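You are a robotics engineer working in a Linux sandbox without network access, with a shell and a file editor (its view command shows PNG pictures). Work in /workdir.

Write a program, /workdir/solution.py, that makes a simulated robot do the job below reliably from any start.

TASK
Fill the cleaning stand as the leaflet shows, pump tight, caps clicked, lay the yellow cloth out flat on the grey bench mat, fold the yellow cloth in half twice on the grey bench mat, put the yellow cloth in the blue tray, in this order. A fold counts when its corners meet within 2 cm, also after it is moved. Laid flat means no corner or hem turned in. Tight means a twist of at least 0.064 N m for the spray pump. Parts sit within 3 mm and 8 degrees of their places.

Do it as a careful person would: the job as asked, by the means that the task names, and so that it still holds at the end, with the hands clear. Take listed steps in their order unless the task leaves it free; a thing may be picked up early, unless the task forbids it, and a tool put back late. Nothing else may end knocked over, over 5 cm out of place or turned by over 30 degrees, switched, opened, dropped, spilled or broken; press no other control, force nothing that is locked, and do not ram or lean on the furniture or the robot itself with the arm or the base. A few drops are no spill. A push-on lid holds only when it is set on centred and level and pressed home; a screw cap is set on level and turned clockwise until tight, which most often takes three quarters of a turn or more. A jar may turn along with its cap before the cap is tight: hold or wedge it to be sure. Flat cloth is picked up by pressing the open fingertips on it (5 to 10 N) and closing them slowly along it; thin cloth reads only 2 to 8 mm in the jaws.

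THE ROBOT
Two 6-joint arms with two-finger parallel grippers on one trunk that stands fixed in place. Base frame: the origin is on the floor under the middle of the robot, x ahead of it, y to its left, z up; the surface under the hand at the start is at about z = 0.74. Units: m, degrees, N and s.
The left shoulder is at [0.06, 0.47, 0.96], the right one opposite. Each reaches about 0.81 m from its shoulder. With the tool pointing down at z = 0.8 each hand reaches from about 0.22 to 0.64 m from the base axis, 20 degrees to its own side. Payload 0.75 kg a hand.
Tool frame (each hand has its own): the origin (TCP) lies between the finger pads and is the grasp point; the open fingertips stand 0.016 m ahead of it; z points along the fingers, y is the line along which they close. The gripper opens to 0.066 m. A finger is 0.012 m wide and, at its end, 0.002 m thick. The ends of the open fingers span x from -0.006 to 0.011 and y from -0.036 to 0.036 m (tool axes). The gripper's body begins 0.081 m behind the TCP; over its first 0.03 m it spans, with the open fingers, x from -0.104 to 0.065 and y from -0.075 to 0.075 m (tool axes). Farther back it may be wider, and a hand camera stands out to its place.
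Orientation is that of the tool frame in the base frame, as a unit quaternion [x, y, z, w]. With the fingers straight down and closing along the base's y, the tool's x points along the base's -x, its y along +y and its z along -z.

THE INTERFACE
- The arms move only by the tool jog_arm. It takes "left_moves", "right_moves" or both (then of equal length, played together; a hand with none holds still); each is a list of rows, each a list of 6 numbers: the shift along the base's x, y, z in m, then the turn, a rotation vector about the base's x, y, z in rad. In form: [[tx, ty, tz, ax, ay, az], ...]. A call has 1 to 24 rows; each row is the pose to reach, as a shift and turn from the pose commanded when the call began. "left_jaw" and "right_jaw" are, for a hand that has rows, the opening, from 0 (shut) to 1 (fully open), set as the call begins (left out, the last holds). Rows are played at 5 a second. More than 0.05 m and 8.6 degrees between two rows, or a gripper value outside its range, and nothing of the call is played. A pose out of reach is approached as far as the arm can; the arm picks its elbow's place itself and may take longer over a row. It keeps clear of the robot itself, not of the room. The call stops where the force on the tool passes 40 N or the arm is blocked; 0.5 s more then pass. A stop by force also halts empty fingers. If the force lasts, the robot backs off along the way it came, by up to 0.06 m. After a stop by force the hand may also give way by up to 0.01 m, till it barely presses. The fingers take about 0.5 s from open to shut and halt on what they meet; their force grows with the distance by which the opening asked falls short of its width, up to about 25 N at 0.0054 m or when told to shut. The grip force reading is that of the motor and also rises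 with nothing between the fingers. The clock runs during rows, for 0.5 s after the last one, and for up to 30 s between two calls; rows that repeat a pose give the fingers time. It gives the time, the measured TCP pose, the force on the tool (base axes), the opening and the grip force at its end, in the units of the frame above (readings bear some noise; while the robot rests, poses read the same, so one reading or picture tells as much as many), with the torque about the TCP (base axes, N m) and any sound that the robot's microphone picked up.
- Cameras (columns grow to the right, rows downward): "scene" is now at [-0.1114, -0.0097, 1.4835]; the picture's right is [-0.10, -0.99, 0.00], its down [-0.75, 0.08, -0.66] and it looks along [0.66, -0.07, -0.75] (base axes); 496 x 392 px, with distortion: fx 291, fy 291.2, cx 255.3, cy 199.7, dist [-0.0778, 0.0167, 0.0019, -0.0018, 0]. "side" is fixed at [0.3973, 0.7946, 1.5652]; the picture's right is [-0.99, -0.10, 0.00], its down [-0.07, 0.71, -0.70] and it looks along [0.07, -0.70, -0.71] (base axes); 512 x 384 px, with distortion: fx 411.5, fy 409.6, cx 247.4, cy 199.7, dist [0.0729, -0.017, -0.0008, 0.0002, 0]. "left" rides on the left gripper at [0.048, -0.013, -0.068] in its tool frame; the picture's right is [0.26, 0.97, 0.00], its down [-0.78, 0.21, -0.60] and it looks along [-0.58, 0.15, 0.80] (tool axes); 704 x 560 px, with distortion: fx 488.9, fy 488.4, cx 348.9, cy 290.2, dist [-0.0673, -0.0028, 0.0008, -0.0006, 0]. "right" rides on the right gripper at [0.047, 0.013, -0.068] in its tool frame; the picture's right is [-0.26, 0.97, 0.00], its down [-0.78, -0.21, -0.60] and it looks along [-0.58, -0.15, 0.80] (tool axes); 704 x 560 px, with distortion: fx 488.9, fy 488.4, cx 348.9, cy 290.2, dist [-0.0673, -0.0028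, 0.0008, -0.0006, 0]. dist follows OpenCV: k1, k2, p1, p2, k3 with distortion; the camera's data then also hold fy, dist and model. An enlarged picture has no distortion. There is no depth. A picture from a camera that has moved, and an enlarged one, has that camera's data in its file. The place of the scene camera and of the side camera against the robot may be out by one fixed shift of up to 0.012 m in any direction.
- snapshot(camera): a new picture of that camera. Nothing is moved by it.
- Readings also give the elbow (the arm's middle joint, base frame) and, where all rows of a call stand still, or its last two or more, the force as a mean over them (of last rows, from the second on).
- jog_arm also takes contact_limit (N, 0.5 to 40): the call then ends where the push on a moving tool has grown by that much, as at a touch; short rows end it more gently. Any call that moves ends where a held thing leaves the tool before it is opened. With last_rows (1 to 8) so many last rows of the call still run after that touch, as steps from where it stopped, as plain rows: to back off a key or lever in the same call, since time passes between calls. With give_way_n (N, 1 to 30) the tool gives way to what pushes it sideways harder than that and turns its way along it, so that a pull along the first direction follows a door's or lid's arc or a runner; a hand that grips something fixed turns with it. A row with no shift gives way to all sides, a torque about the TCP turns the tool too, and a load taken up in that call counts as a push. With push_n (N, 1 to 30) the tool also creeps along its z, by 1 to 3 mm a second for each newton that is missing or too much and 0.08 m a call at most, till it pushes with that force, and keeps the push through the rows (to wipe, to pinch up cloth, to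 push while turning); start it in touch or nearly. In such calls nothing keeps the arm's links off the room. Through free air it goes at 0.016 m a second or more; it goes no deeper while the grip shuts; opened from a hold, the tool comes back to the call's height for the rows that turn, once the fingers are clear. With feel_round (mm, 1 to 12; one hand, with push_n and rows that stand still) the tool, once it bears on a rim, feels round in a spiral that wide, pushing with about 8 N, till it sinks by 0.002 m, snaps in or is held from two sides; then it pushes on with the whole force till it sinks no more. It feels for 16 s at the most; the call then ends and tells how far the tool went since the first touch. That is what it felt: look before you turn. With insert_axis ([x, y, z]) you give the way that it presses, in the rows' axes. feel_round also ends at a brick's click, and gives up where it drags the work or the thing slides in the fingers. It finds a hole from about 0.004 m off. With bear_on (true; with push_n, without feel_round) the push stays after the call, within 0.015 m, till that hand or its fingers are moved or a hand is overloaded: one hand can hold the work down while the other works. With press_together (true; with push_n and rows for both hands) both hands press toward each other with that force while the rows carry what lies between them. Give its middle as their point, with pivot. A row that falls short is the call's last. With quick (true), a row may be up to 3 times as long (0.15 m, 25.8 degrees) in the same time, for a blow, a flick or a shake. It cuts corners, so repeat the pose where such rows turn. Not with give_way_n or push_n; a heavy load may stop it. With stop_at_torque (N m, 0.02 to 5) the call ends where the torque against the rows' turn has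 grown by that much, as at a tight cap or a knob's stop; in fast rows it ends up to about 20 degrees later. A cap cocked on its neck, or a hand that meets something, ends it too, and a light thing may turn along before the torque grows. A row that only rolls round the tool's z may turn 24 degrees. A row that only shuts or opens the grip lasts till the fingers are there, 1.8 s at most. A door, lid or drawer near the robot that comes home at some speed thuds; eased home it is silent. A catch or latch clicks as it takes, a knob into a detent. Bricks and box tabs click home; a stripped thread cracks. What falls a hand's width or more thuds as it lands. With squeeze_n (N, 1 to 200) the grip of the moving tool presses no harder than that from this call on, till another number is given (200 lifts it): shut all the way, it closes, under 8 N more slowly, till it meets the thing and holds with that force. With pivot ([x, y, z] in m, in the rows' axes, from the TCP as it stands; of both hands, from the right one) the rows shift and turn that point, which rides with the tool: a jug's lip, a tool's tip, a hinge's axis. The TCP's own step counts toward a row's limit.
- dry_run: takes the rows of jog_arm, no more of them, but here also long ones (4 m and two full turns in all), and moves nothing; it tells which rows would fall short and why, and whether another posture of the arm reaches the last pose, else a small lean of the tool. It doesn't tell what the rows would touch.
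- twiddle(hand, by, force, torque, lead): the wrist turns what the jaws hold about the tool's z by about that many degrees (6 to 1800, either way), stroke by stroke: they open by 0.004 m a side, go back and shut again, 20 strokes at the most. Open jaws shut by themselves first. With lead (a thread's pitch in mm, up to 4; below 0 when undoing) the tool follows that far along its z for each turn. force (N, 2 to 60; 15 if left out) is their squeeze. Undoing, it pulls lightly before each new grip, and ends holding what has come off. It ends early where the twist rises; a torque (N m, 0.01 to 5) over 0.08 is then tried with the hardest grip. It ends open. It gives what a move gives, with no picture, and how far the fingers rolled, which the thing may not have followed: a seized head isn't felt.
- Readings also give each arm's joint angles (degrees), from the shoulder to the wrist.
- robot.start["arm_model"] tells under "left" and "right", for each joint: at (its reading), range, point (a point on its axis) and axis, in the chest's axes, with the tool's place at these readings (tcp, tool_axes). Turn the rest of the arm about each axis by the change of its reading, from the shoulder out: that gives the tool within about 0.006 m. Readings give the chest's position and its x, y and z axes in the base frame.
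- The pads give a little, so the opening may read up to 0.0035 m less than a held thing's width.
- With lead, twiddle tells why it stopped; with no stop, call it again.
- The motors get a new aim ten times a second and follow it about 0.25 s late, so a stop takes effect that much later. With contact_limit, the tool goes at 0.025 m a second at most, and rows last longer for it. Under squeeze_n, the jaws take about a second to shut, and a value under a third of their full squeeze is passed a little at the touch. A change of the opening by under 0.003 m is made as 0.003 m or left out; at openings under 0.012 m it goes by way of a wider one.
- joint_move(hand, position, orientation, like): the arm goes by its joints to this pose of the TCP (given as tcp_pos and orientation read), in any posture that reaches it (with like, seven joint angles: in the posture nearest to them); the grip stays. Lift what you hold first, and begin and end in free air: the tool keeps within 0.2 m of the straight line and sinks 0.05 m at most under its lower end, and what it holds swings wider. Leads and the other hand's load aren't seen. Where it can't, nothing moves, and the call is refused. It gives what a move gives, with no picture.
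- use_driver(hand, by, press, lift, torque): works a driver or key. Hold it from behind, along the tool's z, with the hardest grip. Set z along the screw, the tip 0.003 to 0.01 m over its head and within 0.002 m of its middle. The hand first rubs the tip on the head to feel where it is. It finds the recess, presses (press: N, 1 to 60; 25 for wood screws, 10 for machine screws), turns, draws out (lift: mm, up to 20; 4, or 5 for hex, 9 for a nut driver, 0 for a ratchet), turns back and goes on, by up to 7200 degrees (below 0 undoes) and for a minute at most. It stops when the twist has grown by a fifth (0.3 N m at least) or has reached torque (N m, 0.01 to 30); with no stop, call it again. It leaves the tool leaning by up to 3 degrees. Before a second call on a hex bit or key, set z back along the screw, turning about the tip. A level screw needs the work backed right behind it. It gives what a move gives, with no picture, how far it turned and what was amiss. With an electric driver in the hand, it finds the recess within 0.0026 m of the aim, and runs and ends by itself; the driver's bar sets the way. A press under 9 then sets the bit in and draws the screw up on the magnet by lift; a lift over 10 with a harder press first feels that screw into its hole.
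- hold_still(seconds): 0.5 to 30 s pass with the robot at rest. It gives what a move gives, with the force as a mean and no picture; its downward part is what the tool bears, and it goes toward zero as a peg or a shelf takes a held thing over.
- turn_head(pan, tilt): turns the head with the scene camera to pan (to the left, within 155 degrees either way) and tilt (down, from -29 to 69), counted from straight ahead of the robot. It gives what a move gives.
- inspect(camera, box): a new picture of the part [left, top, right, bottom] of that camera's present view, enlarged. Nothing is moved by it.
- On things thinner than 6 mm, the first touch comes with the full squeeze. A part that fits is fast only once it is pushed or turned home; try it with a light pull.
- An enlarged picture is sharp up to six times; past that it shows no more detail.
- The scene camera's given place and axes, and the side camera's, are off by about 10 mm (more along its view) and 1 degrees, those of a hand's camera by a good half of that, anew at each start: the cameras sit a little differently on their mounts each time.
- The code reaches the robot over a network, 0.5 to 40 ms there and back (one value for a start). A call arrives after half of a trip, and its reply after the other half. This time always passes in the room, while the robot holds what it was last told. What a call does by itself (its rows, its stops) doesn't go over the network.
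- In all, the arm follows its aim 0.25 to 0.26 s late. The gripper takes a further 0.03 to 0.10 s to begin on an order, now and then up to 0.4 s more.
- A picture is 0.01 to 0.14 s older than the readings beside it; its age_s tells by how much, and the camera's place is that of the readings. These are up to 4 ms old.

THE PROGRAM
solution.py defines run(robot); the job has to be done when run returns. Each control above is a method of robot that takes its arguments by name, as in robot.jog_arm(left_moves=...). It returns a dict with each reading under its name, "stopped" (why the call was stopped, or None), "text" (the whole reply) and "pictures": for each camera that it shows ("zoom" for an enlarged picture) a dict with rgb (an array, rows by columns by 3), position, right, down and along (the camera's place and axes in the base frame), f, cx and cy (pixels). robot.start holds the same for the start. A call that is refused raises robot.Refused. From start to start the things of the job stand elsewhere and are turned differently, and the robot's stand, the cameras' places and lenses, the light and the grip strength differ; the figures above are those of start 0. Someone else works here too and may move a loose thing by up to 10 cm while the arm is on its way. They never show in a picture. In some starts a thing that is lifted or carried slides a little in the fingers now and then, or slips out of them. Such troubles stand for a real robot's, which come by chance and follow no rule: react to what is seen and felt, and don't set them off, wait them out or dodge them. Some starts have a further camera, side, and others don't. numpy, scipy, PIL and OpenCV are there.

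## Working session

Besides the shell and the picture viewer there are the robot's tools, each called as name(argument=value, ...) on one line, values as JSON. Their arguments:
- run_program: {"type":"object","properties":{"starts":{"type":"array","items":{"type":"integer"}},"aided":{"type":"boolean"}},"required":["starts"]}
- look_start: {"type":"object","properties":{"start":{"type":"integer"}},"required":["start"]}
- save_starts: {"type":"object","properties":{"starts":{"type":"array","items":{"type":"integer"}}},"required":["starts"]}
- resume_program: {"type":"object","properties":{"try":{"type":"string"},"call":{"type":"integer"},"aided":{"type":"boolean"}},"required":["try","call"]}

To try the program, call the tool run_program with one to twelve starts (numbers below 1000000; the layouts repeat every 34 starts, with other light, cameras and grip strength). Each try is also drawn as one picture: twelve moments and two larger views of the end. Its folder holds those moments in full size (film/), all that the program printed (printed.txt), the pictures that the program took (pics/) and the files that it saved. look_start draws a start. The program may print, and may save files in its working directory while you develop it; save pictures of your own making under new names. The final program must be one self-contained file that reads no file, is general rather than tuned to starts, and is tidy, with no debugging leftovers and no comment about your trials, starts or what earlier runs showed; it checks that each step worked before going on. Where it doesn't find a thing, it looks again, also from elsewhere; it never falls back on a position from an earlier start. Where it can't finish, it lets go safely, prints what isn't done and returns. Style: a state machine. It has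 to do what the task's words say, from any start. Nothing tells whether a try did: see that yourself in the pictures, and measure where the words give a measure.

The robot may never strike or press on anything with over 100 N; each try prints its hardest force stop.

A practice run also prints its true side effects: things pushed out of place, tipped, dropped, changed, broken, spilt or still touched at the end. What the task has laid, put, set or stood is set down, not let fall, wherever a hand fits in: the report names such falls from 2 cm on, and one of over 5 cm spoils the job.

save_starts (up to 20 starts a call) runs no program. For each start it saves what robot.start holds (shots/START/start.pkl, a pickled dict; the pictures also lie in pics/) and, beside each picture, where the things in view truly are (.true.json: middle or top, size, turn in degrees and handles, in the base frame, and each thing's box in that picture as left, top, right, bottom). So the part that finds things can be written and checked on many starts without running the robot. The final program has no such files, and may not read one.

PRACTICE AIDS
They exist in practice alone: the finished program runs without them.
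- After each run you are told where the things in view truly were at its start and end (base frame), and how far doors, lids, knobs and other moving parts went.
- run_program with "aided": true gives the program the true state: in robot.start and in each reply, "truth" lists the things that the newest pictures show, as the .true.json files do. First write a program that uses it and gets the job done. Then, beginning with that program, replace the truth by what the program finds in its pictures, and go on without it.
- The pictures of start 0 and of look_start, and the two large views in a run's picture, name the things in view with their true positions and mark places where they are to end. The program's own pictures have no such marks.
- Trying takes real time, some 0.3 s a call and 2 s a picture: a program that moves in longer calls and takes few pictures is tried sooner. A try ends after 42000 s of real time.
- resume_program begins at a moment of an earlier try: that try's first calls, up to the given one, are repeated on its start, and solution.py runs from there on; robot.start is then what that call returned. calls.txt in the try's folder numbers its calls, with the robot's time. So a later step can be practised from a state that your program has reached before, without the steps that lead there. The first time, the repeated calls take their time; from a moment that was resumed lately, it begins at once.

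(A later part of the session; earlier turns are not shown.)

```bash
cd /workdir; cat parts/p80_outline.py; cat dev/e20.py
```

```text
# ---------------------------------------------------------------- seeing the cloth

CLOTH_SIDE, LAYER = 0.30, 0.004
HEM_FOOT, LAYER_RISE = 0.002, 0.0058  # the height of the lowest hem's lower edge, and what each layer adds to the top
OUTLINE_STEP = 0.002


def yellow_pixels(view):
    redness, blueness, bright = np.moveaxis(tones(view), -1, 0)
    yellow = (blueness < -0.4) & (redness > -0.15) & (redness < 0.1 - 0.22 * blueness) & (bright > -1.8)
    return cv2.morphologyEx(yellow.astype(np.uint8), cv2.MORPH_OPEN, np.ones((3, 3)))


def cloth_mask(view):
    """The pixels of the largest yellow patch."""
    count, labels, stats, _ = cv2.connectedComponentsWithStats(yellow_pixels(view))
    if count < 2 or stats[1:, cv2.CC_STAT_AREA].max() < 300:
        raise Trouble("the cloth is not in sight")
    return ndimage.binary_fill_holes(labels == 1 + stats[1:, cv2.CC_STAT_AREA].argmax())


class Corner:
    """A corner of the cloth's outline: where it is, the ways along its two edges, and how like a sewn corner it is."""

    def __init__(self, points, shown, index):
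        self.index, self.place = index, points[index]
        near, far = (points.take(index + np.array([steps, -steps]), 0, mode="wrap") for steps in (5, 22))
        self.edges = unit(far - near)
        self.inward = unit(np.cross(UP, self.edges[0] - self.edges[1]))
        tip_angle, angle = angle_between(*(near - self.place)), angle_between(*(far - self.place))
        self.quality = ramp(tip_angle, 140 * DEG, 100 * DEG) * ramp(angle, 135 * DEG, 100 * DEG)
        self.sharpness = ramp(angle, 80 * DEG, 50 * DEG)
        self.quality *= shown.take(index + np.arange(-10, 11), mode="wrap").all()


class Outline:
    """The cloth's outline, anticlockwise, as one picture shows it if the cloth lies so many layers high."""

    def __init__(self, view, layers=1):
        self.view, self.mask = view, cloth_mask(view)
        contours = cv2.findContours(self.mask.astype(np.uint8), cv2.RETR_EXTERNAL, cv2.CHAIN_APPROX_NONE)[0]
        pixels = ndimage.gaussian_filter1d(max(contours, key=len)[:, 0].astype(float), 1.2, 0, mode="wrap")
        foot = view.on_level(pixels, TABLE + HEM_FOOT)
        pixels, foot = (own[::int(np.sign(area_of(foot)))] for own in (pixels, foot))
        slope = (outward_normals(foot, 6) * (foot - view.pose.p)).sum(1) / (view.pose.p[2] - TABLE)
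        points = view.on_level(pixels, TABLE + HEM_FOOT + ramp(slope, -0.1, 0.1) * (layers * LAYER_RISE - HEM_FOOT))
        run = np.r_[0, np.cumsum(length(np.diff(points[:, :2], axis=0)))]
        self.points = np.array([np.interp(np.arange(0, run[-1], OUTLINE_STEP), run, axis) for axis in points.T]).T
        pixels, clear = view.project(self.points), ndimage.distance_transform_cdt(~view.hidden)
        self.shown = view.shows(pixels, 3) & ((view.pick(clear, pixels) * view.pixel_size(self.points) > 0.003) | ~view.hidden.any())
        self.points[:, 2] = TABLE + layers * LAYER
        self.layers, self.area, self.normals = layers, area_of(self.points), outward_normals(self.points, 3)
        bend = sum(self.bends(steps) for steps in (4, 8, 14)) / 3
        peaks = np.flatnonzero((bend == ndimage.maximum_filter1d(bend, 25, mode="wrap")) & (bend > 35 * DEG))
        self.corners = [Corner(self.points, self.shown, index) for index in peaks]

    def bends(self, steps):
        """How far the outline turns left at each point, taken over so many steps either way."""
        before, after = self.points - np.roll(self.points, steps, 0), np.roll(self.points, -steps, 0) - self.points
        return np.arctan2(np.cross(before, after)[:, 2], (before * after).sum(1))

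    def run_between(self, first, second):
        """The length of the outline from one corner on to the other."""
        return (second.index - first.index) % len(self.points) * OUTLINE_STEP

    def quad(self):
        """The four outermost points: near left, near right, far right, far left."""
        skew = cv2.minAreaRect(self.points[:, :2].astype(np.float32))[2]
        skew = ((skew + 45) % 90 - 45) * DEG
        return np.array([self.points[(self.points @ heading(skew + way * DEG)).argmax()] for way in (135, 225, 315, 45)])

    def hem_offset(self, corner, outward, along, reach, extent):
        """How far outside a corner its outermost hem runs, and how far along that way it first shows; or None."""
        off, run = (self.points - corner) @ outward, (self.points - corner) @ along
        on_hem = self.shown & (self.normals @ outward > 0.85) & (np.abs(off) < reach) & (-reach < run) & (run < extent)
        first = run[on_hem].min(initial=extent)
        on_hem &= run < first + 0.01 + 0.01 * self.layers
        return (np.quantile(off[on_hem], 0.8), max(first, 0)) if on_hem.sum() >= 4 else None

    def length_from(self, corner, way, aside):
        """How far from a corner the opposite edge lies, a little to that side; or None."""
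        run, off = (self.points - corner) @ way, (self.points - corner) @ aside
        on_edge = self.shown & (self.normals @ way > 0.7) & (np.abs(off - 0.035) < 0.025) & (run > 0.1)
        return np.median(run[on_edge]) if on_edge.sum() >= 3 else None

    def height_on_ray(self, eye, point):
        """Where the ray from another eye to a point of the table first meets this picture's cloth, from below; or None."""
        ray = point + np.outer(np.arange(0, 0.07, 0.002), (eye - point) / (eye - point)[2])
        pixels = self.view.project(ray)
        meets = self.view.pick(self.mask, pixels) & self.view.shows(pixels)
        return ray[meets.argmax()] if meets.any() else None


def corner_near(outlines, place, inward, reach, least_quality=0.15):
    """Where the outlines have a corner that opens that way, within reach of the place; or None."""
    found = [corner.place for outline in outlines for corner in outline.corners
             if corner.quality > least_quality and length(corner.place - place) < reach and corner.inward @ inward > 0.8]
    return np.mean(found, 0) if found else None


def square_corners(outlines, guesses, inwards, reach, extent):
    """Square corners where most outlines show their hems, and how many hems do; a pair of corners keeps its distance."""
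    own, along = np.eye(len(guesses)), unit(guesses[-1] - guesses[0])[:2]
    ties = np.r_[np.kron(0.01 * own, np.eye(2)), np.kron(np.diff(own, axis=0), [0.4 * along, 0.08 * along[::-1] * [1, -1]])]
    corners, hems = guesses, []
    for span in (reach, min(reach, 0.012)):
        hems = []
        for k, outline, side in itertools.product(range(len(own)), outlines, (-1, 1)):
            outward, way = rot_z(side * 135 * DEG) @ inwards[k], rot_z(side * 45 * DEG) @ inwards[k]
            hem = outline.hem_offset(corners[k], outward, way, span, extent + span - 0.012)
            if hem:
                hems.append(np.r_[np.kron(own[k], outward[:2]), hem[0]] / (1 + hem[1] / 0.02))
        rows = np.array([*np.pad(ties, [(0, 0), (0, 1)]), *hems])
        shifts = least_squares(lambda x: rows @ np.r_[x, -1] / MM, np.zeros(2 * len(own)), loss="soft_l1", f_scale=1.5).x
        corners = corners + np.pad(shifts.reshape(-1, 2), [(0, 0), (0, 1)])
    return corners, len(hems)


def hem_gap(view, corner, way, layers):
    """How far apart the layers' corners lie, by a picture from the side; way leads along the hems to that corner.

    Each hem shows as a dark band that ends at its corner. A top layer that lies to one side makes the pile look too high
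    or too low.
    """
    step = 0.0005
    run, rise = np.arange(-0.052, 0.025, step), np.arange(-0.012, 0.06, step)
    pixels = view.project(at_height(corner, TABLE) + run[:, None, None] * way + rise[:, None] * UP)
    cloth, light = view.pick(yellow_pixels(view), pixels) > 0, sample(tones(view)[..., 2], pixels)
    level, upright = (ndimage.uniform_filter1d(np.roll(light, -2, axis) - np.roll(light, 2, axis), 3, 1 - axis) for axis in (1, 0))
    edges = level * np.roll(cloth, 2, 1) * ((np.abs(upright) < 1.45 * level) | (run < -0.05)[:, None])
    start = view.shows(pixels)[:, rise < 0.035].all(1).argmax()
    top = follow_edge(edges[start:, 2:-2], np.sum(rise < 0.045))
    if not top:
        return np.inf
    foot = np.where(cloth.any(1), cloth.argmax(1), len(rise))
    lowest_end = start + np.argmax(foot[start + 4:] - foot[start:-4] > 5) + 3
    farthest = np.flatnonzero(cloth[:, :max(top[-1], foot[start] + 40)].any(1))[-1]
    along = (farthest - min(start + len(top), lowest_end)) * step + 0.001
    pile = (min(top) + 2 - foot[max(lowest_end - 16, start)]) * step
    note("  hems", (farthest - start - len(top)) * step * 1e3, (farthest - lowest_end) * step * 1e3, pile * 1e3)
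    return np.hypot(along, 2 * max(abs(pile - layers * LAYER_RISE) - 0.004, 0))


def follow_edge(edges, highest):
    """The heights, column by column, of the highest edge that begins in the first columns, as far as it stays strong."""
    first = edges[:6, :highest].mean(0)
    peaks = np.flatnonzero((first > 0.13) & (first == ndimage.maximum_filter1d(first, 7)))
    heights, strengths = list(peaks[-1:]), list(first[peaks[-1:]])
    for column in edges[1:] if heights else []:
        height = np.clip(heights[-1], 1, len(column) - 2)
        height += column[height - 1:height + 2].argmax() - 1
        if column[height] < max(0.06, 0.4 * np.median(strengths[-20:])):
            break
        heights.append(height)
        strengths.append(column[height])
    while len(heights) > 1 and heights[-1] < heights[-2]:
        heights.pop()
    return heights


def sides_of(quad):
    """The lengths of the near, right, far and left side."""
    return length(np.roll(quad, -1, 0) - quad)


def area_of(points):
    """The area inside a closed line; below zero where it runs clockwise."""
    return np.cross(points, np.roll(points, -1, 0))[:, 2].sum() / 2


def outward_normals(points, steps):
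    return unit(np.cross(np.roll(points, -steps, 0) - np.roll(points, steps, 0), UP))
exec(open('/workdir/dev/e_common.py').read())
exec(open('/workdir/dev/e_probe.py').read())
def exp(robot):
    global JOB
    JOB=Job(robot)
    may=JOB.may_try; JOB.may_try=lambda a,n=None: may(a,n) and TAP.t<dict(unfold=760,fold=1050,stow=1100).get(a,950)
    JOB.run()
```

```bash
cd /workdir/dev; sed -n 275,452p ../parts/p85_cloth.py
```

```text
        square = patch(-LEFT * CLOTH_SIDE / 2, AHEAD * CLOTH_SIDE, LEFT * CLOTH_SIDE)
        near, tray = self.near_edge(), self.bench.things["tray"].pose.p
        places = [np.array([near + x, tray[1] + y, TABLE]) for x in (0, 0.01) for y in np.arange(0.24, 0.42, 0.005)]
        return min(places, key=lambda place: self.crowding(square + place) + abs(place[1]) - place[0])

    def is_spent(self, corner):
        return any(length(at_height(corner.place - spot, 0)) < 0.07 for spot in self.last_held)

    def choices(self, outline, place, stuck):
        """The corners and pairs of corners by which to take the cloth, each with its worth; any spot of the outline may do."""
        spots = [Corner(outline.points, outline.shown, index) for index in range(0, len(outline.points), 20)]
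        trust = {corner: (0.1 + 0.9 * corner.quality) * (0.35 if self.is_spent(corner) else 1) for corner in outline.corners}
        trust.update(dict.fromkeys(spots, 0.02))
        astray = ramp(length(outline.points.mean(0) - place - AHEAD * CLOTH_SIDE / 2), 0.08, 0.16)
        singles, pairs = [(0.00001, (spot,)) for spot in spots], []
        for corner in outline.corners:
            pull = at_height(place + LEFT * HALF_HEM - corner.place, 0)
            gain = astray * ramp(length(pull), 0.03, 0.1) * (1 - 0.5 * unit(pull) @ corner.inward) / 6
            gain *= ramp(outline.area / CLOTH_SIDE ** 2, 0.85, 0.65)
            singles.append((trust[corner] * (1 + corner.sharpness if stuck else gain + 0.0001), (corner,)))
        handy = ([corner for corner in trust if length(at_height(corner.place - SHOULDER[hand], 0)) < 0.69
                  and corner.place[0] > PLATFORM_EDGE[0] + 0.06] for hand in HANDS)
        for pair in itertools.product(*handy):
            gap, turning = length(pair[0].place - pair[1].place), abs(turning_to_square(*pair))
            if 0.12 < gap < 0.33 and turning < 125 * DEG:
                run = min(outline.run_between(*pair), outline.run_between(*pair[::-1]))
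                ease = 1 - 0.15 * turning - (pair[0].place[0] + pair[1].place[0]) / 2 + place[0]
                like_hem = 0.5 * gap + np.exp(-((run - CLOTH_SIDE) / 0.07) ** 2)
                pairs.append((trust[pair[0]] * trust[pair[1]] * ease * like_hem, pair))
        return singles + sorted(pairs, key=lambda option: -option[0])[:30]

    def open_up(self, outline, boldness):
        """Do the likeliest thing to get the cloth flat; with more boldness, unlikelier things get their turn.

        A cloth that stays small, however often it is hung up, is stuck in itself.
        """
        area, place = outline.area / CLOTH_SIDE ** 2, self.work_place()
        if area > self.best_area + 0.05:
            self.best_area, self.vain_hangs = area, 0
        stuck = self.vain_hangs >= (2 if area < 0.62 else 6)
        options = [(worth * np.exp(boldness * self.chance.normal()), corners)
                   for worth, corners in self.choices(outline, place, stuck)]
        for worth, corners in sorted(options, key=lambda option: -option[0]):
            try:
                pinches, waypoints = (self.plan_hang(place, *corners) if len(corners) == 2 else
                                      cheapest(self.plan_drag, [(hand, place, *corners, stuck) for hand in HANDS]))
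            except Trouble:
                continue
            note("  ACTION", worth, [(c.place[:2], c.quality) for c in corners], "stuck", stuck)
            self.take_spots(outline, corners, pinches)
            self.sweep(waypoints)
            if len(corners) == 2:
                self.vain_hangs += 1
                way = self.lay_out(pinches, place, turning_to_square(*corners), not all(map(self.is_spent, corners)))
            else:
                way, self.best_area = -AHEAD, 0.0
            self.last_held = [self.tip(hand).p + way * BITE for hand in self.holding]
            self.let_go(way)
            return
        raise Trouble("no corner of the cloth is within reach")

    def take_spots(self, outline, corners, pinches):
        """Pinch the cloth where the hands' cameras find these corners of its outline, which may stand up from the table."""
        for (hand, near), corner in zip(self.peek(pinches).items(), corners):
            tip = corner.place + corner.inward * 0.006
            seen = near.height_on_ray(outline.view.pose.p, tip)
            if seen is None:
                raise Trouble("the cloth is not where it was")
            pinches[hand].shift(seen - tip)
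        self.take(pinches)

    def plan_drag(self, hand, place, corner, stuck):
        """One hand draws a corner to the near left of the work place; a stuck cloth is hung up on the way."""
        if stuck:
            return self.plan_trail(hand, place, Pinch(corner.place, corner.inward, self.chance.uniform(0.02, 0.03)), 15)
        goal, pinches = place + TRAIL[-1], {hand: Pinch(corner.place, corner.inward, 0.044)}
        turning = np.clip(wrap(bearing(corner.place - goal) - bearing(corner.inward)), -70 * DEG, 70 * DEG)
        cost, spot = self.plan_pinches(pinches, 90, {hand: (goal, turning)}), pinches[hand].spot
        rise = 0.03 + 0.12 * ramp(unit(goal - spot) @ corner.inward, 0, 0.7)
        return cost, pinches, [self.posed(pinches, {hand: spot + (goal - spot) * share + UP * z}, turning * share)
                               for share, z in ((0.2, rise), (0.6, rise), (1, 0))]

    def plan_trail(self, hand, place, pinch, most_skew):
        """One hand hangs the cloth up by this pinch, turns it across the trail, and lays it down along that."""
        turning = wrap(2 * (bearing(TRAIL[1] - TRAIL[-1]) - bearing(pinch.inward)) + np.pi) / 2
        cost = self.plan_pinches({hand: pinch}, most_skew, {hand: (place + TRAIL[-1], turning)})
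        risen = at_height(pinch.spot + (place + TRAIL[0] - pinch.spot) * 0.2, TABLE + 0.3)
        return cost, {hand: pinch}, [self.posed({hand: pinch}, {hand: tip}, turning * share)
                                     for tip, share in zip([risen, *(place + TRAIL)], (0, 0.5, 1, 1, 1))]

    def plan_hang(self, place, *pair):
        """Both hands lift a corner each, and bring them side by side over the work place."""
        turning, along = turning_to_square(*pair), unit(pair[0].place - pair[1].place)
        pinches = {}
        for hand, corner in zip(HANDS, pair):
            hem = corner.edges[np.argmax(corner.edges @ along * -SIDE[hand])]
            inward = np.cross(hem, UP) * np.sign(np.cross(hem, UP) @ corner.inward)
            pinches[hand] = Pinch(corner.place + (corner.inward @ hem) * hem * BESIDE * 1.4, inward, BITE)
        self.plan_pinches(pinches, 90, {hand: (place + LEFT * SIDE[hand] * 0.135, turning) for hand in HANDS})
        start, gap = (pinches["left"].spot + pinches["right"].spot) / 2, length(pinches["left"].spot - pinches["right"].spot)
        waypoints = []
        for share, z in ((0, 0.12), (0.3, 0.2), (0.65, 0.27), (1, HANGING + 0.055)):
            middle, half = start + (place + AHEAD * 0.15 - start) * share + UP * z, (gap - max(gap - 0.19, 0) * share) / 2
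            tips = {hand: middle + rot_z(turning * share) @ along * SIDE[hand] * half for hand in HANDS}
            waypoints.append(self.posed(pinches, tips, turning * share))
        self.plan_lay_away(pinches, place, half, turning)
        return pinches, waypoints

    def level_with(self, pinches, place, half, turning, ahead, z):
        """Tool poses for a hem that hangs square to the work place."""
        return self.posed(pinches, {hand: place + [ahead, SIDE[hand] * half, z] for hand in HANDS}, turning)

    def plan_lay_toward(self, pinches, place, half, turning):
        """The way on which the hanging cloth is laid down toward the robot, from as far ahead as there is room."""
        for ahead in np.arange(0.36, 0.265, -0.005):
            swept = patch(place + [0.26, -CLOTH_SIDE / 2, 0.01], AHEAD * (ahead - 0.26), LEFT * CLOTH_SIDE)
            if ahead < 0.285 or self.bench.room(swept, ["cloth", "tray"]).min() > 0.006:
                end = min(BITE, np.clip(NEAREST_HEM + BITE - place[0], ahead - 0.28, ahead - 0.262))
                spots = [(ahead, HANGING + 0.03)] + laying_line(ahead, end, HANGING)
                with suppress(Trouble):
                    return [self.level_with(pinches, place, half, turning, *spot) for spot in spots]
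        raise Trouble("there is no room to lay the cloth out")

    def plan_lay_away(self, pinches, place, half, turning):
        """The way on which the hanging cloth is laid down away from the robot, as far as the hands get."""
        spots = [(0.04, HANGING + 0.055)] + laying_line(0.04, -HANGING - 0.005, HANGING)
        for most in np.arange(HANGING + 0.005, 0.1, -0.025):
            with suppress(Trouble):
                return [self.level_with(pinches, place, half, turning, min(-back, most), z) for back, z in spots[::-1]][::-1]
        raise Trouble("there is no room to lay the cloth out")

    def half_gap(self):
        return length(self.tip("left").p - self.tip("right").p) / 2

    def pull_taut(self, pinches, place, turning):
        """Take the hands apart till the cloth holds them back; returns whether it did within one side's length."""
        lags = []
        for half in np.arange(self.half_gap() + 0.007, CLOTH_SIDE / 2 + 0.007, 0.007):
            self.sweep([self.level_with(pinches, place, half, turning, 0.15, HANGING + 0.055)])
            lags.append(half - self.half_gap())
            note("  stretch", half * 2e3, self.half_gap() * 2e3)
            if lags[-1] > min(min(lags) + 0.003, 0.006):
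                return True
        return False

    def lay_out(self, pinches, place, turning, fresh):
        """Pull the held hem taut and lay the cloth down; returns the way in which it was laid.

        Only a sewn hem that points at the robot is laid toward it. Anything else is laid away from it, so that the corners
        that have hung free come to hand. Corners that prove to be opposite are not laid side by side at all.
        """
        taut = self.pull_taut(pinches, place, turning)
        probe("hang")
        if not taut:
            self.cell.grip({"left": 0.04}, 2)
            self.holding = ["right"]
            self.park(["left"])
            self.sweep([self.posed({"right": pinches["right"]}, {"right": tip}, turning) for tip in place + TRAIL])
            return -AHEAD
        half, waypoints = self.half_gap() - 0.001, None
        sewn = fresh and half > 0.121 and all(self.cell.arms[hand].width < 0.0061 for hand in HANDS)
        if sewn and rot_z(turning)[0] @ (pinches["left"].inward + pinches["right"].inward) > 0:
            with suppress(Trouble):
                waypoints = self.plan_lay_toward(pinches, place, half, turning)
        way, waypoints = (-AHEAD, waypoints) if waypoints else (AHEAD, self.plan_lay_away(pinches, place, half, turning))
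        note("  lay", way[0], sewn, [(w["left"] * TIP).p[0] - place[0] for w in (waypoints[0], waypoints[-1])])
        self.sweep(waypoints[:1], 0.025)
        self.cell.grip(dict.fromkeys(HANDS, 0), 3)
        self.sweep(waypoints[1:], 0.015)
        probe("laid")
        return way


# ---------------------------------------------------------------- folding the cloth and putting it away

# For a fold of so many layers: the bite, how far from the corner it is taken, and how far outside the hem the finger starts.
FOLD_PINCH = {1: (BITE, BESIDE, 0.008), 2: (0.048, 0.024, 0.005)}
LEVEL_RUN = {1: 0.028, 2: 0.005}  # the held side comes down at 45 degrees, and is drawn level for this last stretch
```

```bash
cd /workdir/dev; for s in 207 86; do echo == $s; python3 tn.py 036_$s 0 3000 'STATE|Trouble|Not done|job is done|not clear' | cut -c1-110 | head -90; done
```

```text
== 207
[0 0s] STATE survey None
[25 24s] STATE choose None
[25 24s] STATE fetch spray bottle
[30 45s] STATE mount spray bottle
[39 54s] STATE choose spray bottle
[39 54s] STATE fetch spray pump
[50 72s] STATE choose spray pump
[50 72s] STATE fetch spray pump
[56 82s] STATE mount spray pump
[65 94s] STATE choose spray pump
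[65 94s] STATE tighten spray pump
[146 172s] STATE choose spray pump
[146 172s] STATE tighten spray pump
[193 224s] STATE choose spray pump
[193 224s] STATE fetch blue cap
[196 230s] Trouble in fetch: the blue cap is not where it was.
[196 230s] STATE recover blue cap
[204 237s] STATE choose blue cap
[204 237s] STATE fetch blue cap
[209 245s] STATE mount blue cap
[218 254s] STATE choose blue cap
[218 254s] STATE click blue cap
[228 264s] STATE choose blue cap
[228 264s] STATE fetch dust brush
[233 271s] STATE mount dust brush
[246 283s] STATE choose dust brush
[246 283s] STATE fetch swab tube
[251 292s] STATE mount swab tube
[260 303s] STATE choose swab tube
[260 303s] STATE fetch green cap
[265 311s] STATE mount green cap
[274 319s] STATE choose green cap
[274 319s] STATE click green cap
[285 330s] STATE choose green cap
[285 330s] STATE fetch dust blower
[290 338s] STATE mount dust blower
[300 351s] STATE choose dust blower
[300 351s] STATE review_stand dust blower
[305 358s] STATE judge_cloth dust blower
[307 358s] STATE spread dust blower
[311 364s] Trouble in spread: the cloth is not in sight.
[311 364s] STATE recover dust blower
[318 382s] STATE judge_cloth dust blower
[320 382s] STATE spread dust blower
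[324 388s] Trouble in spread: the cloth is not in sight.
[324 388s] STATE recover dust blower
[331 406s] STATE judge_cloth dust blower
[333 406s] STATE spread dust blower
[337 412s] Trouble in spread: the cloth is not in sight.
[337 412s] STATE recover dust blower
[344 429s] STATE judge_cloth dust blower
[346 429s] STATE spread dust blower
[349 434s] Trouble in spread: the cloth is not in sight.
[349 434s] STATE recover dust blower
[355 447s] STATE judge_cloth dust blower
[357 447s] STATE spread dust blower
[361 454s] Trouble in spread: the cloth is not in sight.
[361 454s] STATE recover dust blower
[368 471s] STATE judge_cloth dust blower
[370 471s] STATE spread dust blower
[374 478s] Trouble in spread: the cloth is not in sight.
[374 478s] STATE recover dust blower
[381 495s] STATE judge_cloth dust blower
[383 495s] STATE spread dust blower
[387 502s] Trouble in spread: the cloth is not in sight.
[387 502s] STATE recover dust blower
[394 519s] STATE judge_cloth dust blower
[396 519s] STATE spread dust blower
[400 526s] Trouble in spread: the cloth is not in sight.
[400 526s] STATE recover dust blower
[407 543s] STATE judge_cloth dust blower
[409 543s] STATE spread dust blower
[412 548s] Trouble in spread: the cloth is not in sight.
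[412 548s] STATE recover dust blower
[418 561s] STATE judge_cloth dust blower
[420 561s] STATE spread dust blower
[424 568s] Trouble in spread: the cloth is not in sight.
[424 568s] STATE recover dust blower
[431 585s] STATE judge_cloth dust blower
[433 585s] STATE spread dust blower
[436 589s] Trouble in spread: the cloth is not in sight.
[436 589s] STATE recover dust blower
[442 602s] STATE judge_cloth dust blower
[444 602s] STATE spread dust blower
[447 608s] Trouble in spread: the cloth is not in sight.
[447 608s] STATE recover dust blower
[453 620s] STATE judge_cloth dust blower
[455 620s] STATE spread dust blower
[459 627s] Trouble in spread: the cloth is not in sight.
[459 627s] STATE recover dust blower
== 86
[0 0s] STATE survey None
[25 24s] STATE choose None
[25 24s] STATE fetch spray bottle
[30 43s] STATE mount spray bottle
[39 52s] STATE choose spray bottle
[39 52s] STATE fetch spray pump
[44 63s] STATE mount spray pump
[53 75s] STATE choose spray pump
[53 75s] STATE tighten spray pump
[82 102s] STATE choose spray pump
[82 102s] STATE tighten spray pump
[112 137s] STATE choose spray pump
[112 137s] STATE tighten spray pump
[163 199s] STATE choose spray pump
[163 199s] STATE fetch blue cap
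[168 209s] STATE mount blue cap
[177 218s] STATE choose blue cap
[177 218s] STATE click blue cap
[185 226s] STATE choose blue cap
[185 226s] STATE fetch dust brush
[190 233s] STATE mount dust brush
[199 242s] STATE choose dust brush
[199 242s] STATE fetch swab tube
[204 252s] STATE mount swab tube
[213 264s] STATE choose swab tube
[213 264s] STATE fetch green cap
[218 273s] STATE mount green cap
[231 283s] STATE choose green cap
[231 283s] STATE click green cap
[242 294s] STATE choose green cap
[242 294s] STATE fetch dust blower
[247 302s] STATE mount dust blower
[269 326s] STATE choose dust blower
[269 326s] STATE review_stand dust blower
[273 330s] STATE judge_cloth dust blower
[275 330s] STATE spread dust blower
[310 383s] STATE judge_cloth dust blower
[313 387s] STATE spread dust blower
[343 440s] STATE judge_cloth dust blower
[346 443s] STATE spread dust blower
[362 479s] STATE judge_cloth dust blower
[365 483s] STATE spread dust blower
[395 534s] STATE judge_cloth dust blower
[398 539s] STATE spread dust blower
[426 584s] STATE judge_cloth dust blower
[429 588s] STATE fold dust blower
[458 631s] STATE judge_cloth dust blower
[461 636s] STATE check_corners dust blower
[465 641s] STATE fold dust blower
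[477 660s] Trouble in fold: the fingers have caught one layer only.
[477 660s] STATE recover dust blower
[490 682s] STATE judge_cloth dust blower
[492 682s] STATE check_corners dust blower
[496 689s] STATE fold dust blower
[526 726s] STATE judge_cloth dust blower
[529 731s] STATE check_corners dust blower
[531 735s] STATE unfold dust blower
[549 768s] STATE judge_cloth dust blower
[552 771s] STATE spread dust blower
[582 819s] STATE judge_cloth dust blower
[585 823s] STATE spread dust blower
[615 868s] STATE judge_cloth dust blower
[618 873s] STATE fold dust blower
[647 916s] STATE judge_cloth dust blower
[650 921s] STATE check_corners dust blower
[654 928s] STATE fold dust blower
[671 955s] Trouble in fold: the move was stopped: a pose was out of reach.
[671 955s] STATE finish dust blower
[672 956s] The hands are not clear: the move was stopped: a pose was out of reach.
[672 956s] Not done: fold the cloth again, put the cloth in the tray.
```

```bash
cd /workdir/dev; python3 tn.py 036_207 305 325; ls ../runs/036_start207/img | sed -n 1,400p | tr '\n' ' ' | cut -c1-1500; cat mont.py
```

```text
[305 358s] STATE judge_cloth dust blower
[307 358s] TRUE judge open 0.32 top 0.793 [ 489 -31 743 553 -105 743 608 -157 767 397 -114 743] d01 12 23 30 02 13 [ 98 79 217 124 175 156]
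[307 358s] SHAPE [152.25 145.06 215.06 161.56] [240.45 233.35] fill 1.032 area 0.315 [(1.0), (0.0), (0.1), (0.3), (0.0), (0.0), (0.9), (0.0)]
[307 358s] STATE spread dust blower
[307 358s] ACTION 0.2735365525048958 [(([ 0.4 , -0.11]), (0.8680503789574888)), (([ 0.63, -0.16]), (1.0))] stuck False
[311 364s] Trouble in spread: the cloth is not in sight.
[311 364s] STATE recover dust blower
[318 382s] STATE judge_cloth dust blower
[320 382s] TRUE judge open 0.32 top 0.793 [ 489 -31 743 553 -105 743 608 -157 767 397 -114 743] d01 12 23 30 02 13 [ 98 79 217 124 175 156]
[320 382s] SHAPE [151.96 145.75 215.73 160.33] [240.77 232.9 ] fill 1.034 area 0.315 [(1.0), (0.0), (0.1), (0.3), (0.0), (0.0), (0.9), (0.0)]
[320 382s] STATE spread dust blower
[320 382s] ACTION 0.2850368103307186 [(([ 0.4 , -0.11]), (0.8971280869176438)), (([ 0.63, -0.16]), (1.0))] stuck False
[324 388s] Trouble in spread: the cloth is not in sight.
[324 388s] STATE recover dust blower
0004.png 0005.png 0006.png 0008.png 0009.png 0011.png 0012.png 0014.png 0015.png 0017.png 0018.png 0020.png 0021.png 0023.png 0024.png 0025.png 0027.png 0032.png 0033.png 0038.png 0039.png 0041.png 0046.png 0050.png 0053.png 0058.png 0059.png 0064.png 0065.png 0068.png 0072.png 0074.png 0076.png 0078.png 0086.png 0088.png 0090.png 0092.png 0094.png 0102.png 0104.png 0106.png 0114.png 0116.png 0118.png 0120.png 0122.png 0124.png 0126.png 0128.png 0130.png 0132.png 0134.png 0136.png 0138.png 0140.png 0145.png 0146.png 0150.png 0154.png 0156.png 0158.png 0160.png 0162.png 0164.png 0166.png 0168.png 0170.png 0172.png 0174.png 0176.png 0185.png 0187.png 0192.png 0193.png 0196.png 0201.png 0202.png 0203.png 0204.png 0206.png 0211.png 0212.png 0217.png 0218.png 0227.png 0228.png 0230.png 0235.png 0236.png 0239.png 0240.png 0245.png 0246.png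 0248.png 0253.png 0254.png 0259.png 0260.png 0262.png 0267.png 0268.png 0273.png 0274.png 0284.png 0285.png 0287.png 0293.png 0294.png 0299.png 0300.png 0303.png 0304.png 0305.png 0306.png 0307.png 0310.png 0311.png 0319.png 0320.png 0323.png 0324.png 0332.png 0333.png 0336.png 0337.png 0345.png 0346.png 0348.png 0349.png 0356.png 0357.png 0360.png 0361.png 0369.png 0370.png 0373.png 0374.png 0382.png 0383.png 0386.png 0387.png 0395.png 0396.png 0399.png 0400.png 0408.png 0409.png 0411.png 0412.png 0419.png 0420.png 0423.png 0424.png 0432.png 0433.png 0435.png 0436.png 0443.png 0444.png 0446.png 0447.png 0454.png 0455.png 0458.png 0459.png 0467.p
import sys, cv2, numpy as np
def mont(ims, cols, w=None, labels=None):
    if w is None: w=ims[0].shape[1]
    h=int(max(i.shape[0]*w/i.shape[1] for i in ims))
    rows=(len(ims)+cols-1)//cols
    M=np.zeros((rows*h,cols*w,3),np.uint8)
    for k,i in enumerate(ims):
        hh=int(i.shape[0]*w/i.shape[1])
        j=cv2.resize(i,(w,hh),interpolation=cv2.INTER_AREA if w<i.shape[1] else cv2.INTER_CUBIC)
        if labels: cv2.putText(j,str(labels[k]),(4,16),0,0.5,(0,0,255),1,cv2.LINE_AA)
        M[k//cols*h:k//cols*h+hh,k%cols*w:k%cols*w+w]=j
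    return M
if __name__=='__main__':
    out=sys.argv[1]; cols=int(sys.argv[2]); w=int(sys.argv[3]); fs=sys.argv[4:]
    cv2.imwrite(out,mont([cv2.imread(f) for f in fs],cols,w,[f[-26:-4] for f in fs]))
```

```bash
cd /workdir/dev; python3 tn.py 036_86 654 680; tail -25 ../runs/036_start86/calls.txt | cut -c1-200
```

```text
[654 928s] hems 5.5 1.5 12.5
[654 928s] gaps [0. 5.5 6.5]
[654 928s] STATE fold dust blower
[654 928s] FOLD 2 [[ 0.46 -0.12 0.75] [ 0.4 -0.24 0.75]]
[658 936s] corner 2 [-7.21 -6.65 0. ]
[658 936s] corner 2 [-0.65 4.37 0. ]
[660 939s] swept [('left', ([-0.34, 0.21, -1.34]), 0.0526), ('right', ([-0.81, 0.34, -1.68]), 0.0528)]
[661 940s] swept [('left', ([ 0.77, -1.82, 1.39]), 0.0526), ('right', ([-0.26, 1.05, -0.06]), 0.0528)]
[662 941s] press [('left', ([ 0.98, -1.51, 0.38]), ([-10.4, 11.3, 6.7])), ('right', ([-0.91, 0.01, -1.31]), ([0.3, 0.9, 7.5]))]
[663 942s] press [('left', ([ 0.97, -1.29, 0.41]), ([-6.9, 7.5, 10.5])), ('right', ([-1.07, 0.02, -1.3 ]), ([-0.2, 0. , 10. ]))]
[666 950s] pinched [('left', ([ 0.7 , -1.63, -1.26]), 0.0077), ('right', ([-0.68, -2.05, -3. ]), 0.0088)]
[667 951s] swept [('left', ([-2.16, -0.12, -1.98]), 0.0066), ('right', ([ 0.13, 1.41, -0.59]), 0.0066)]
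[667 951s] flaps {'left': ((48.702731890948385), (24.580131792480014), 6.6), 'right': ((45.222663844292896), (-16.923199343827136), 6.6)}
[668 954s] swept [('left', ([-5.92, -2.58, 0.47]), 0.0066), ('right', ([-0.44, 5.14, 1.58]), 0.0066)]
[670 954s] ends 0 [[0. 0.]]
[671 955s] Trouble in fold: the move was stopped: a pose was out of reach.
[671 955s] STATE finish dust blower
[672 956s] The hands are not clear: the move was stopped: a pose was out of reach.
[672 956s] Not done: fold the cloth again, put the cloth in the tray.
[672 956s] END wall 5535 cpu 45
648 920.6 s jog_arm
649 920.6 s snapshot
650 920.6 s inspect
651 923.7 s jog_arm
652 923.7 s snapshot
653 927.9 s jog_arm
654 927.9 s snapshot
655 934.5 s jog_arm
656 935.6 s jog_arm
657 935.6 s snapshot
658 935.8 s snapshot
659 937.4 s jog_arm
660 938.7 s jog_arm
661 939.9 s jog_arm
662 940.9 s jog_arm
663 941.9 s jog_arm
664 943.4 s jog_arm
665 944.5 s jog_arm
666 950.3 s jog_arm
667 951.4 s jog_arm
668 954.0 s jog_arm
669 954.0 s inspect
670 954.1 s snapshot
671 955.3 s jog_arm
672 956.1 s jog_arm
```

```bash
cd /workdir/dev; R=../runs/036_start207/img; python3 mont.py /tmp/m.png 2 600 $R/0306.png $R/0307.png $R/0310.png $R/0311.png
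```

```text
(no output)
```

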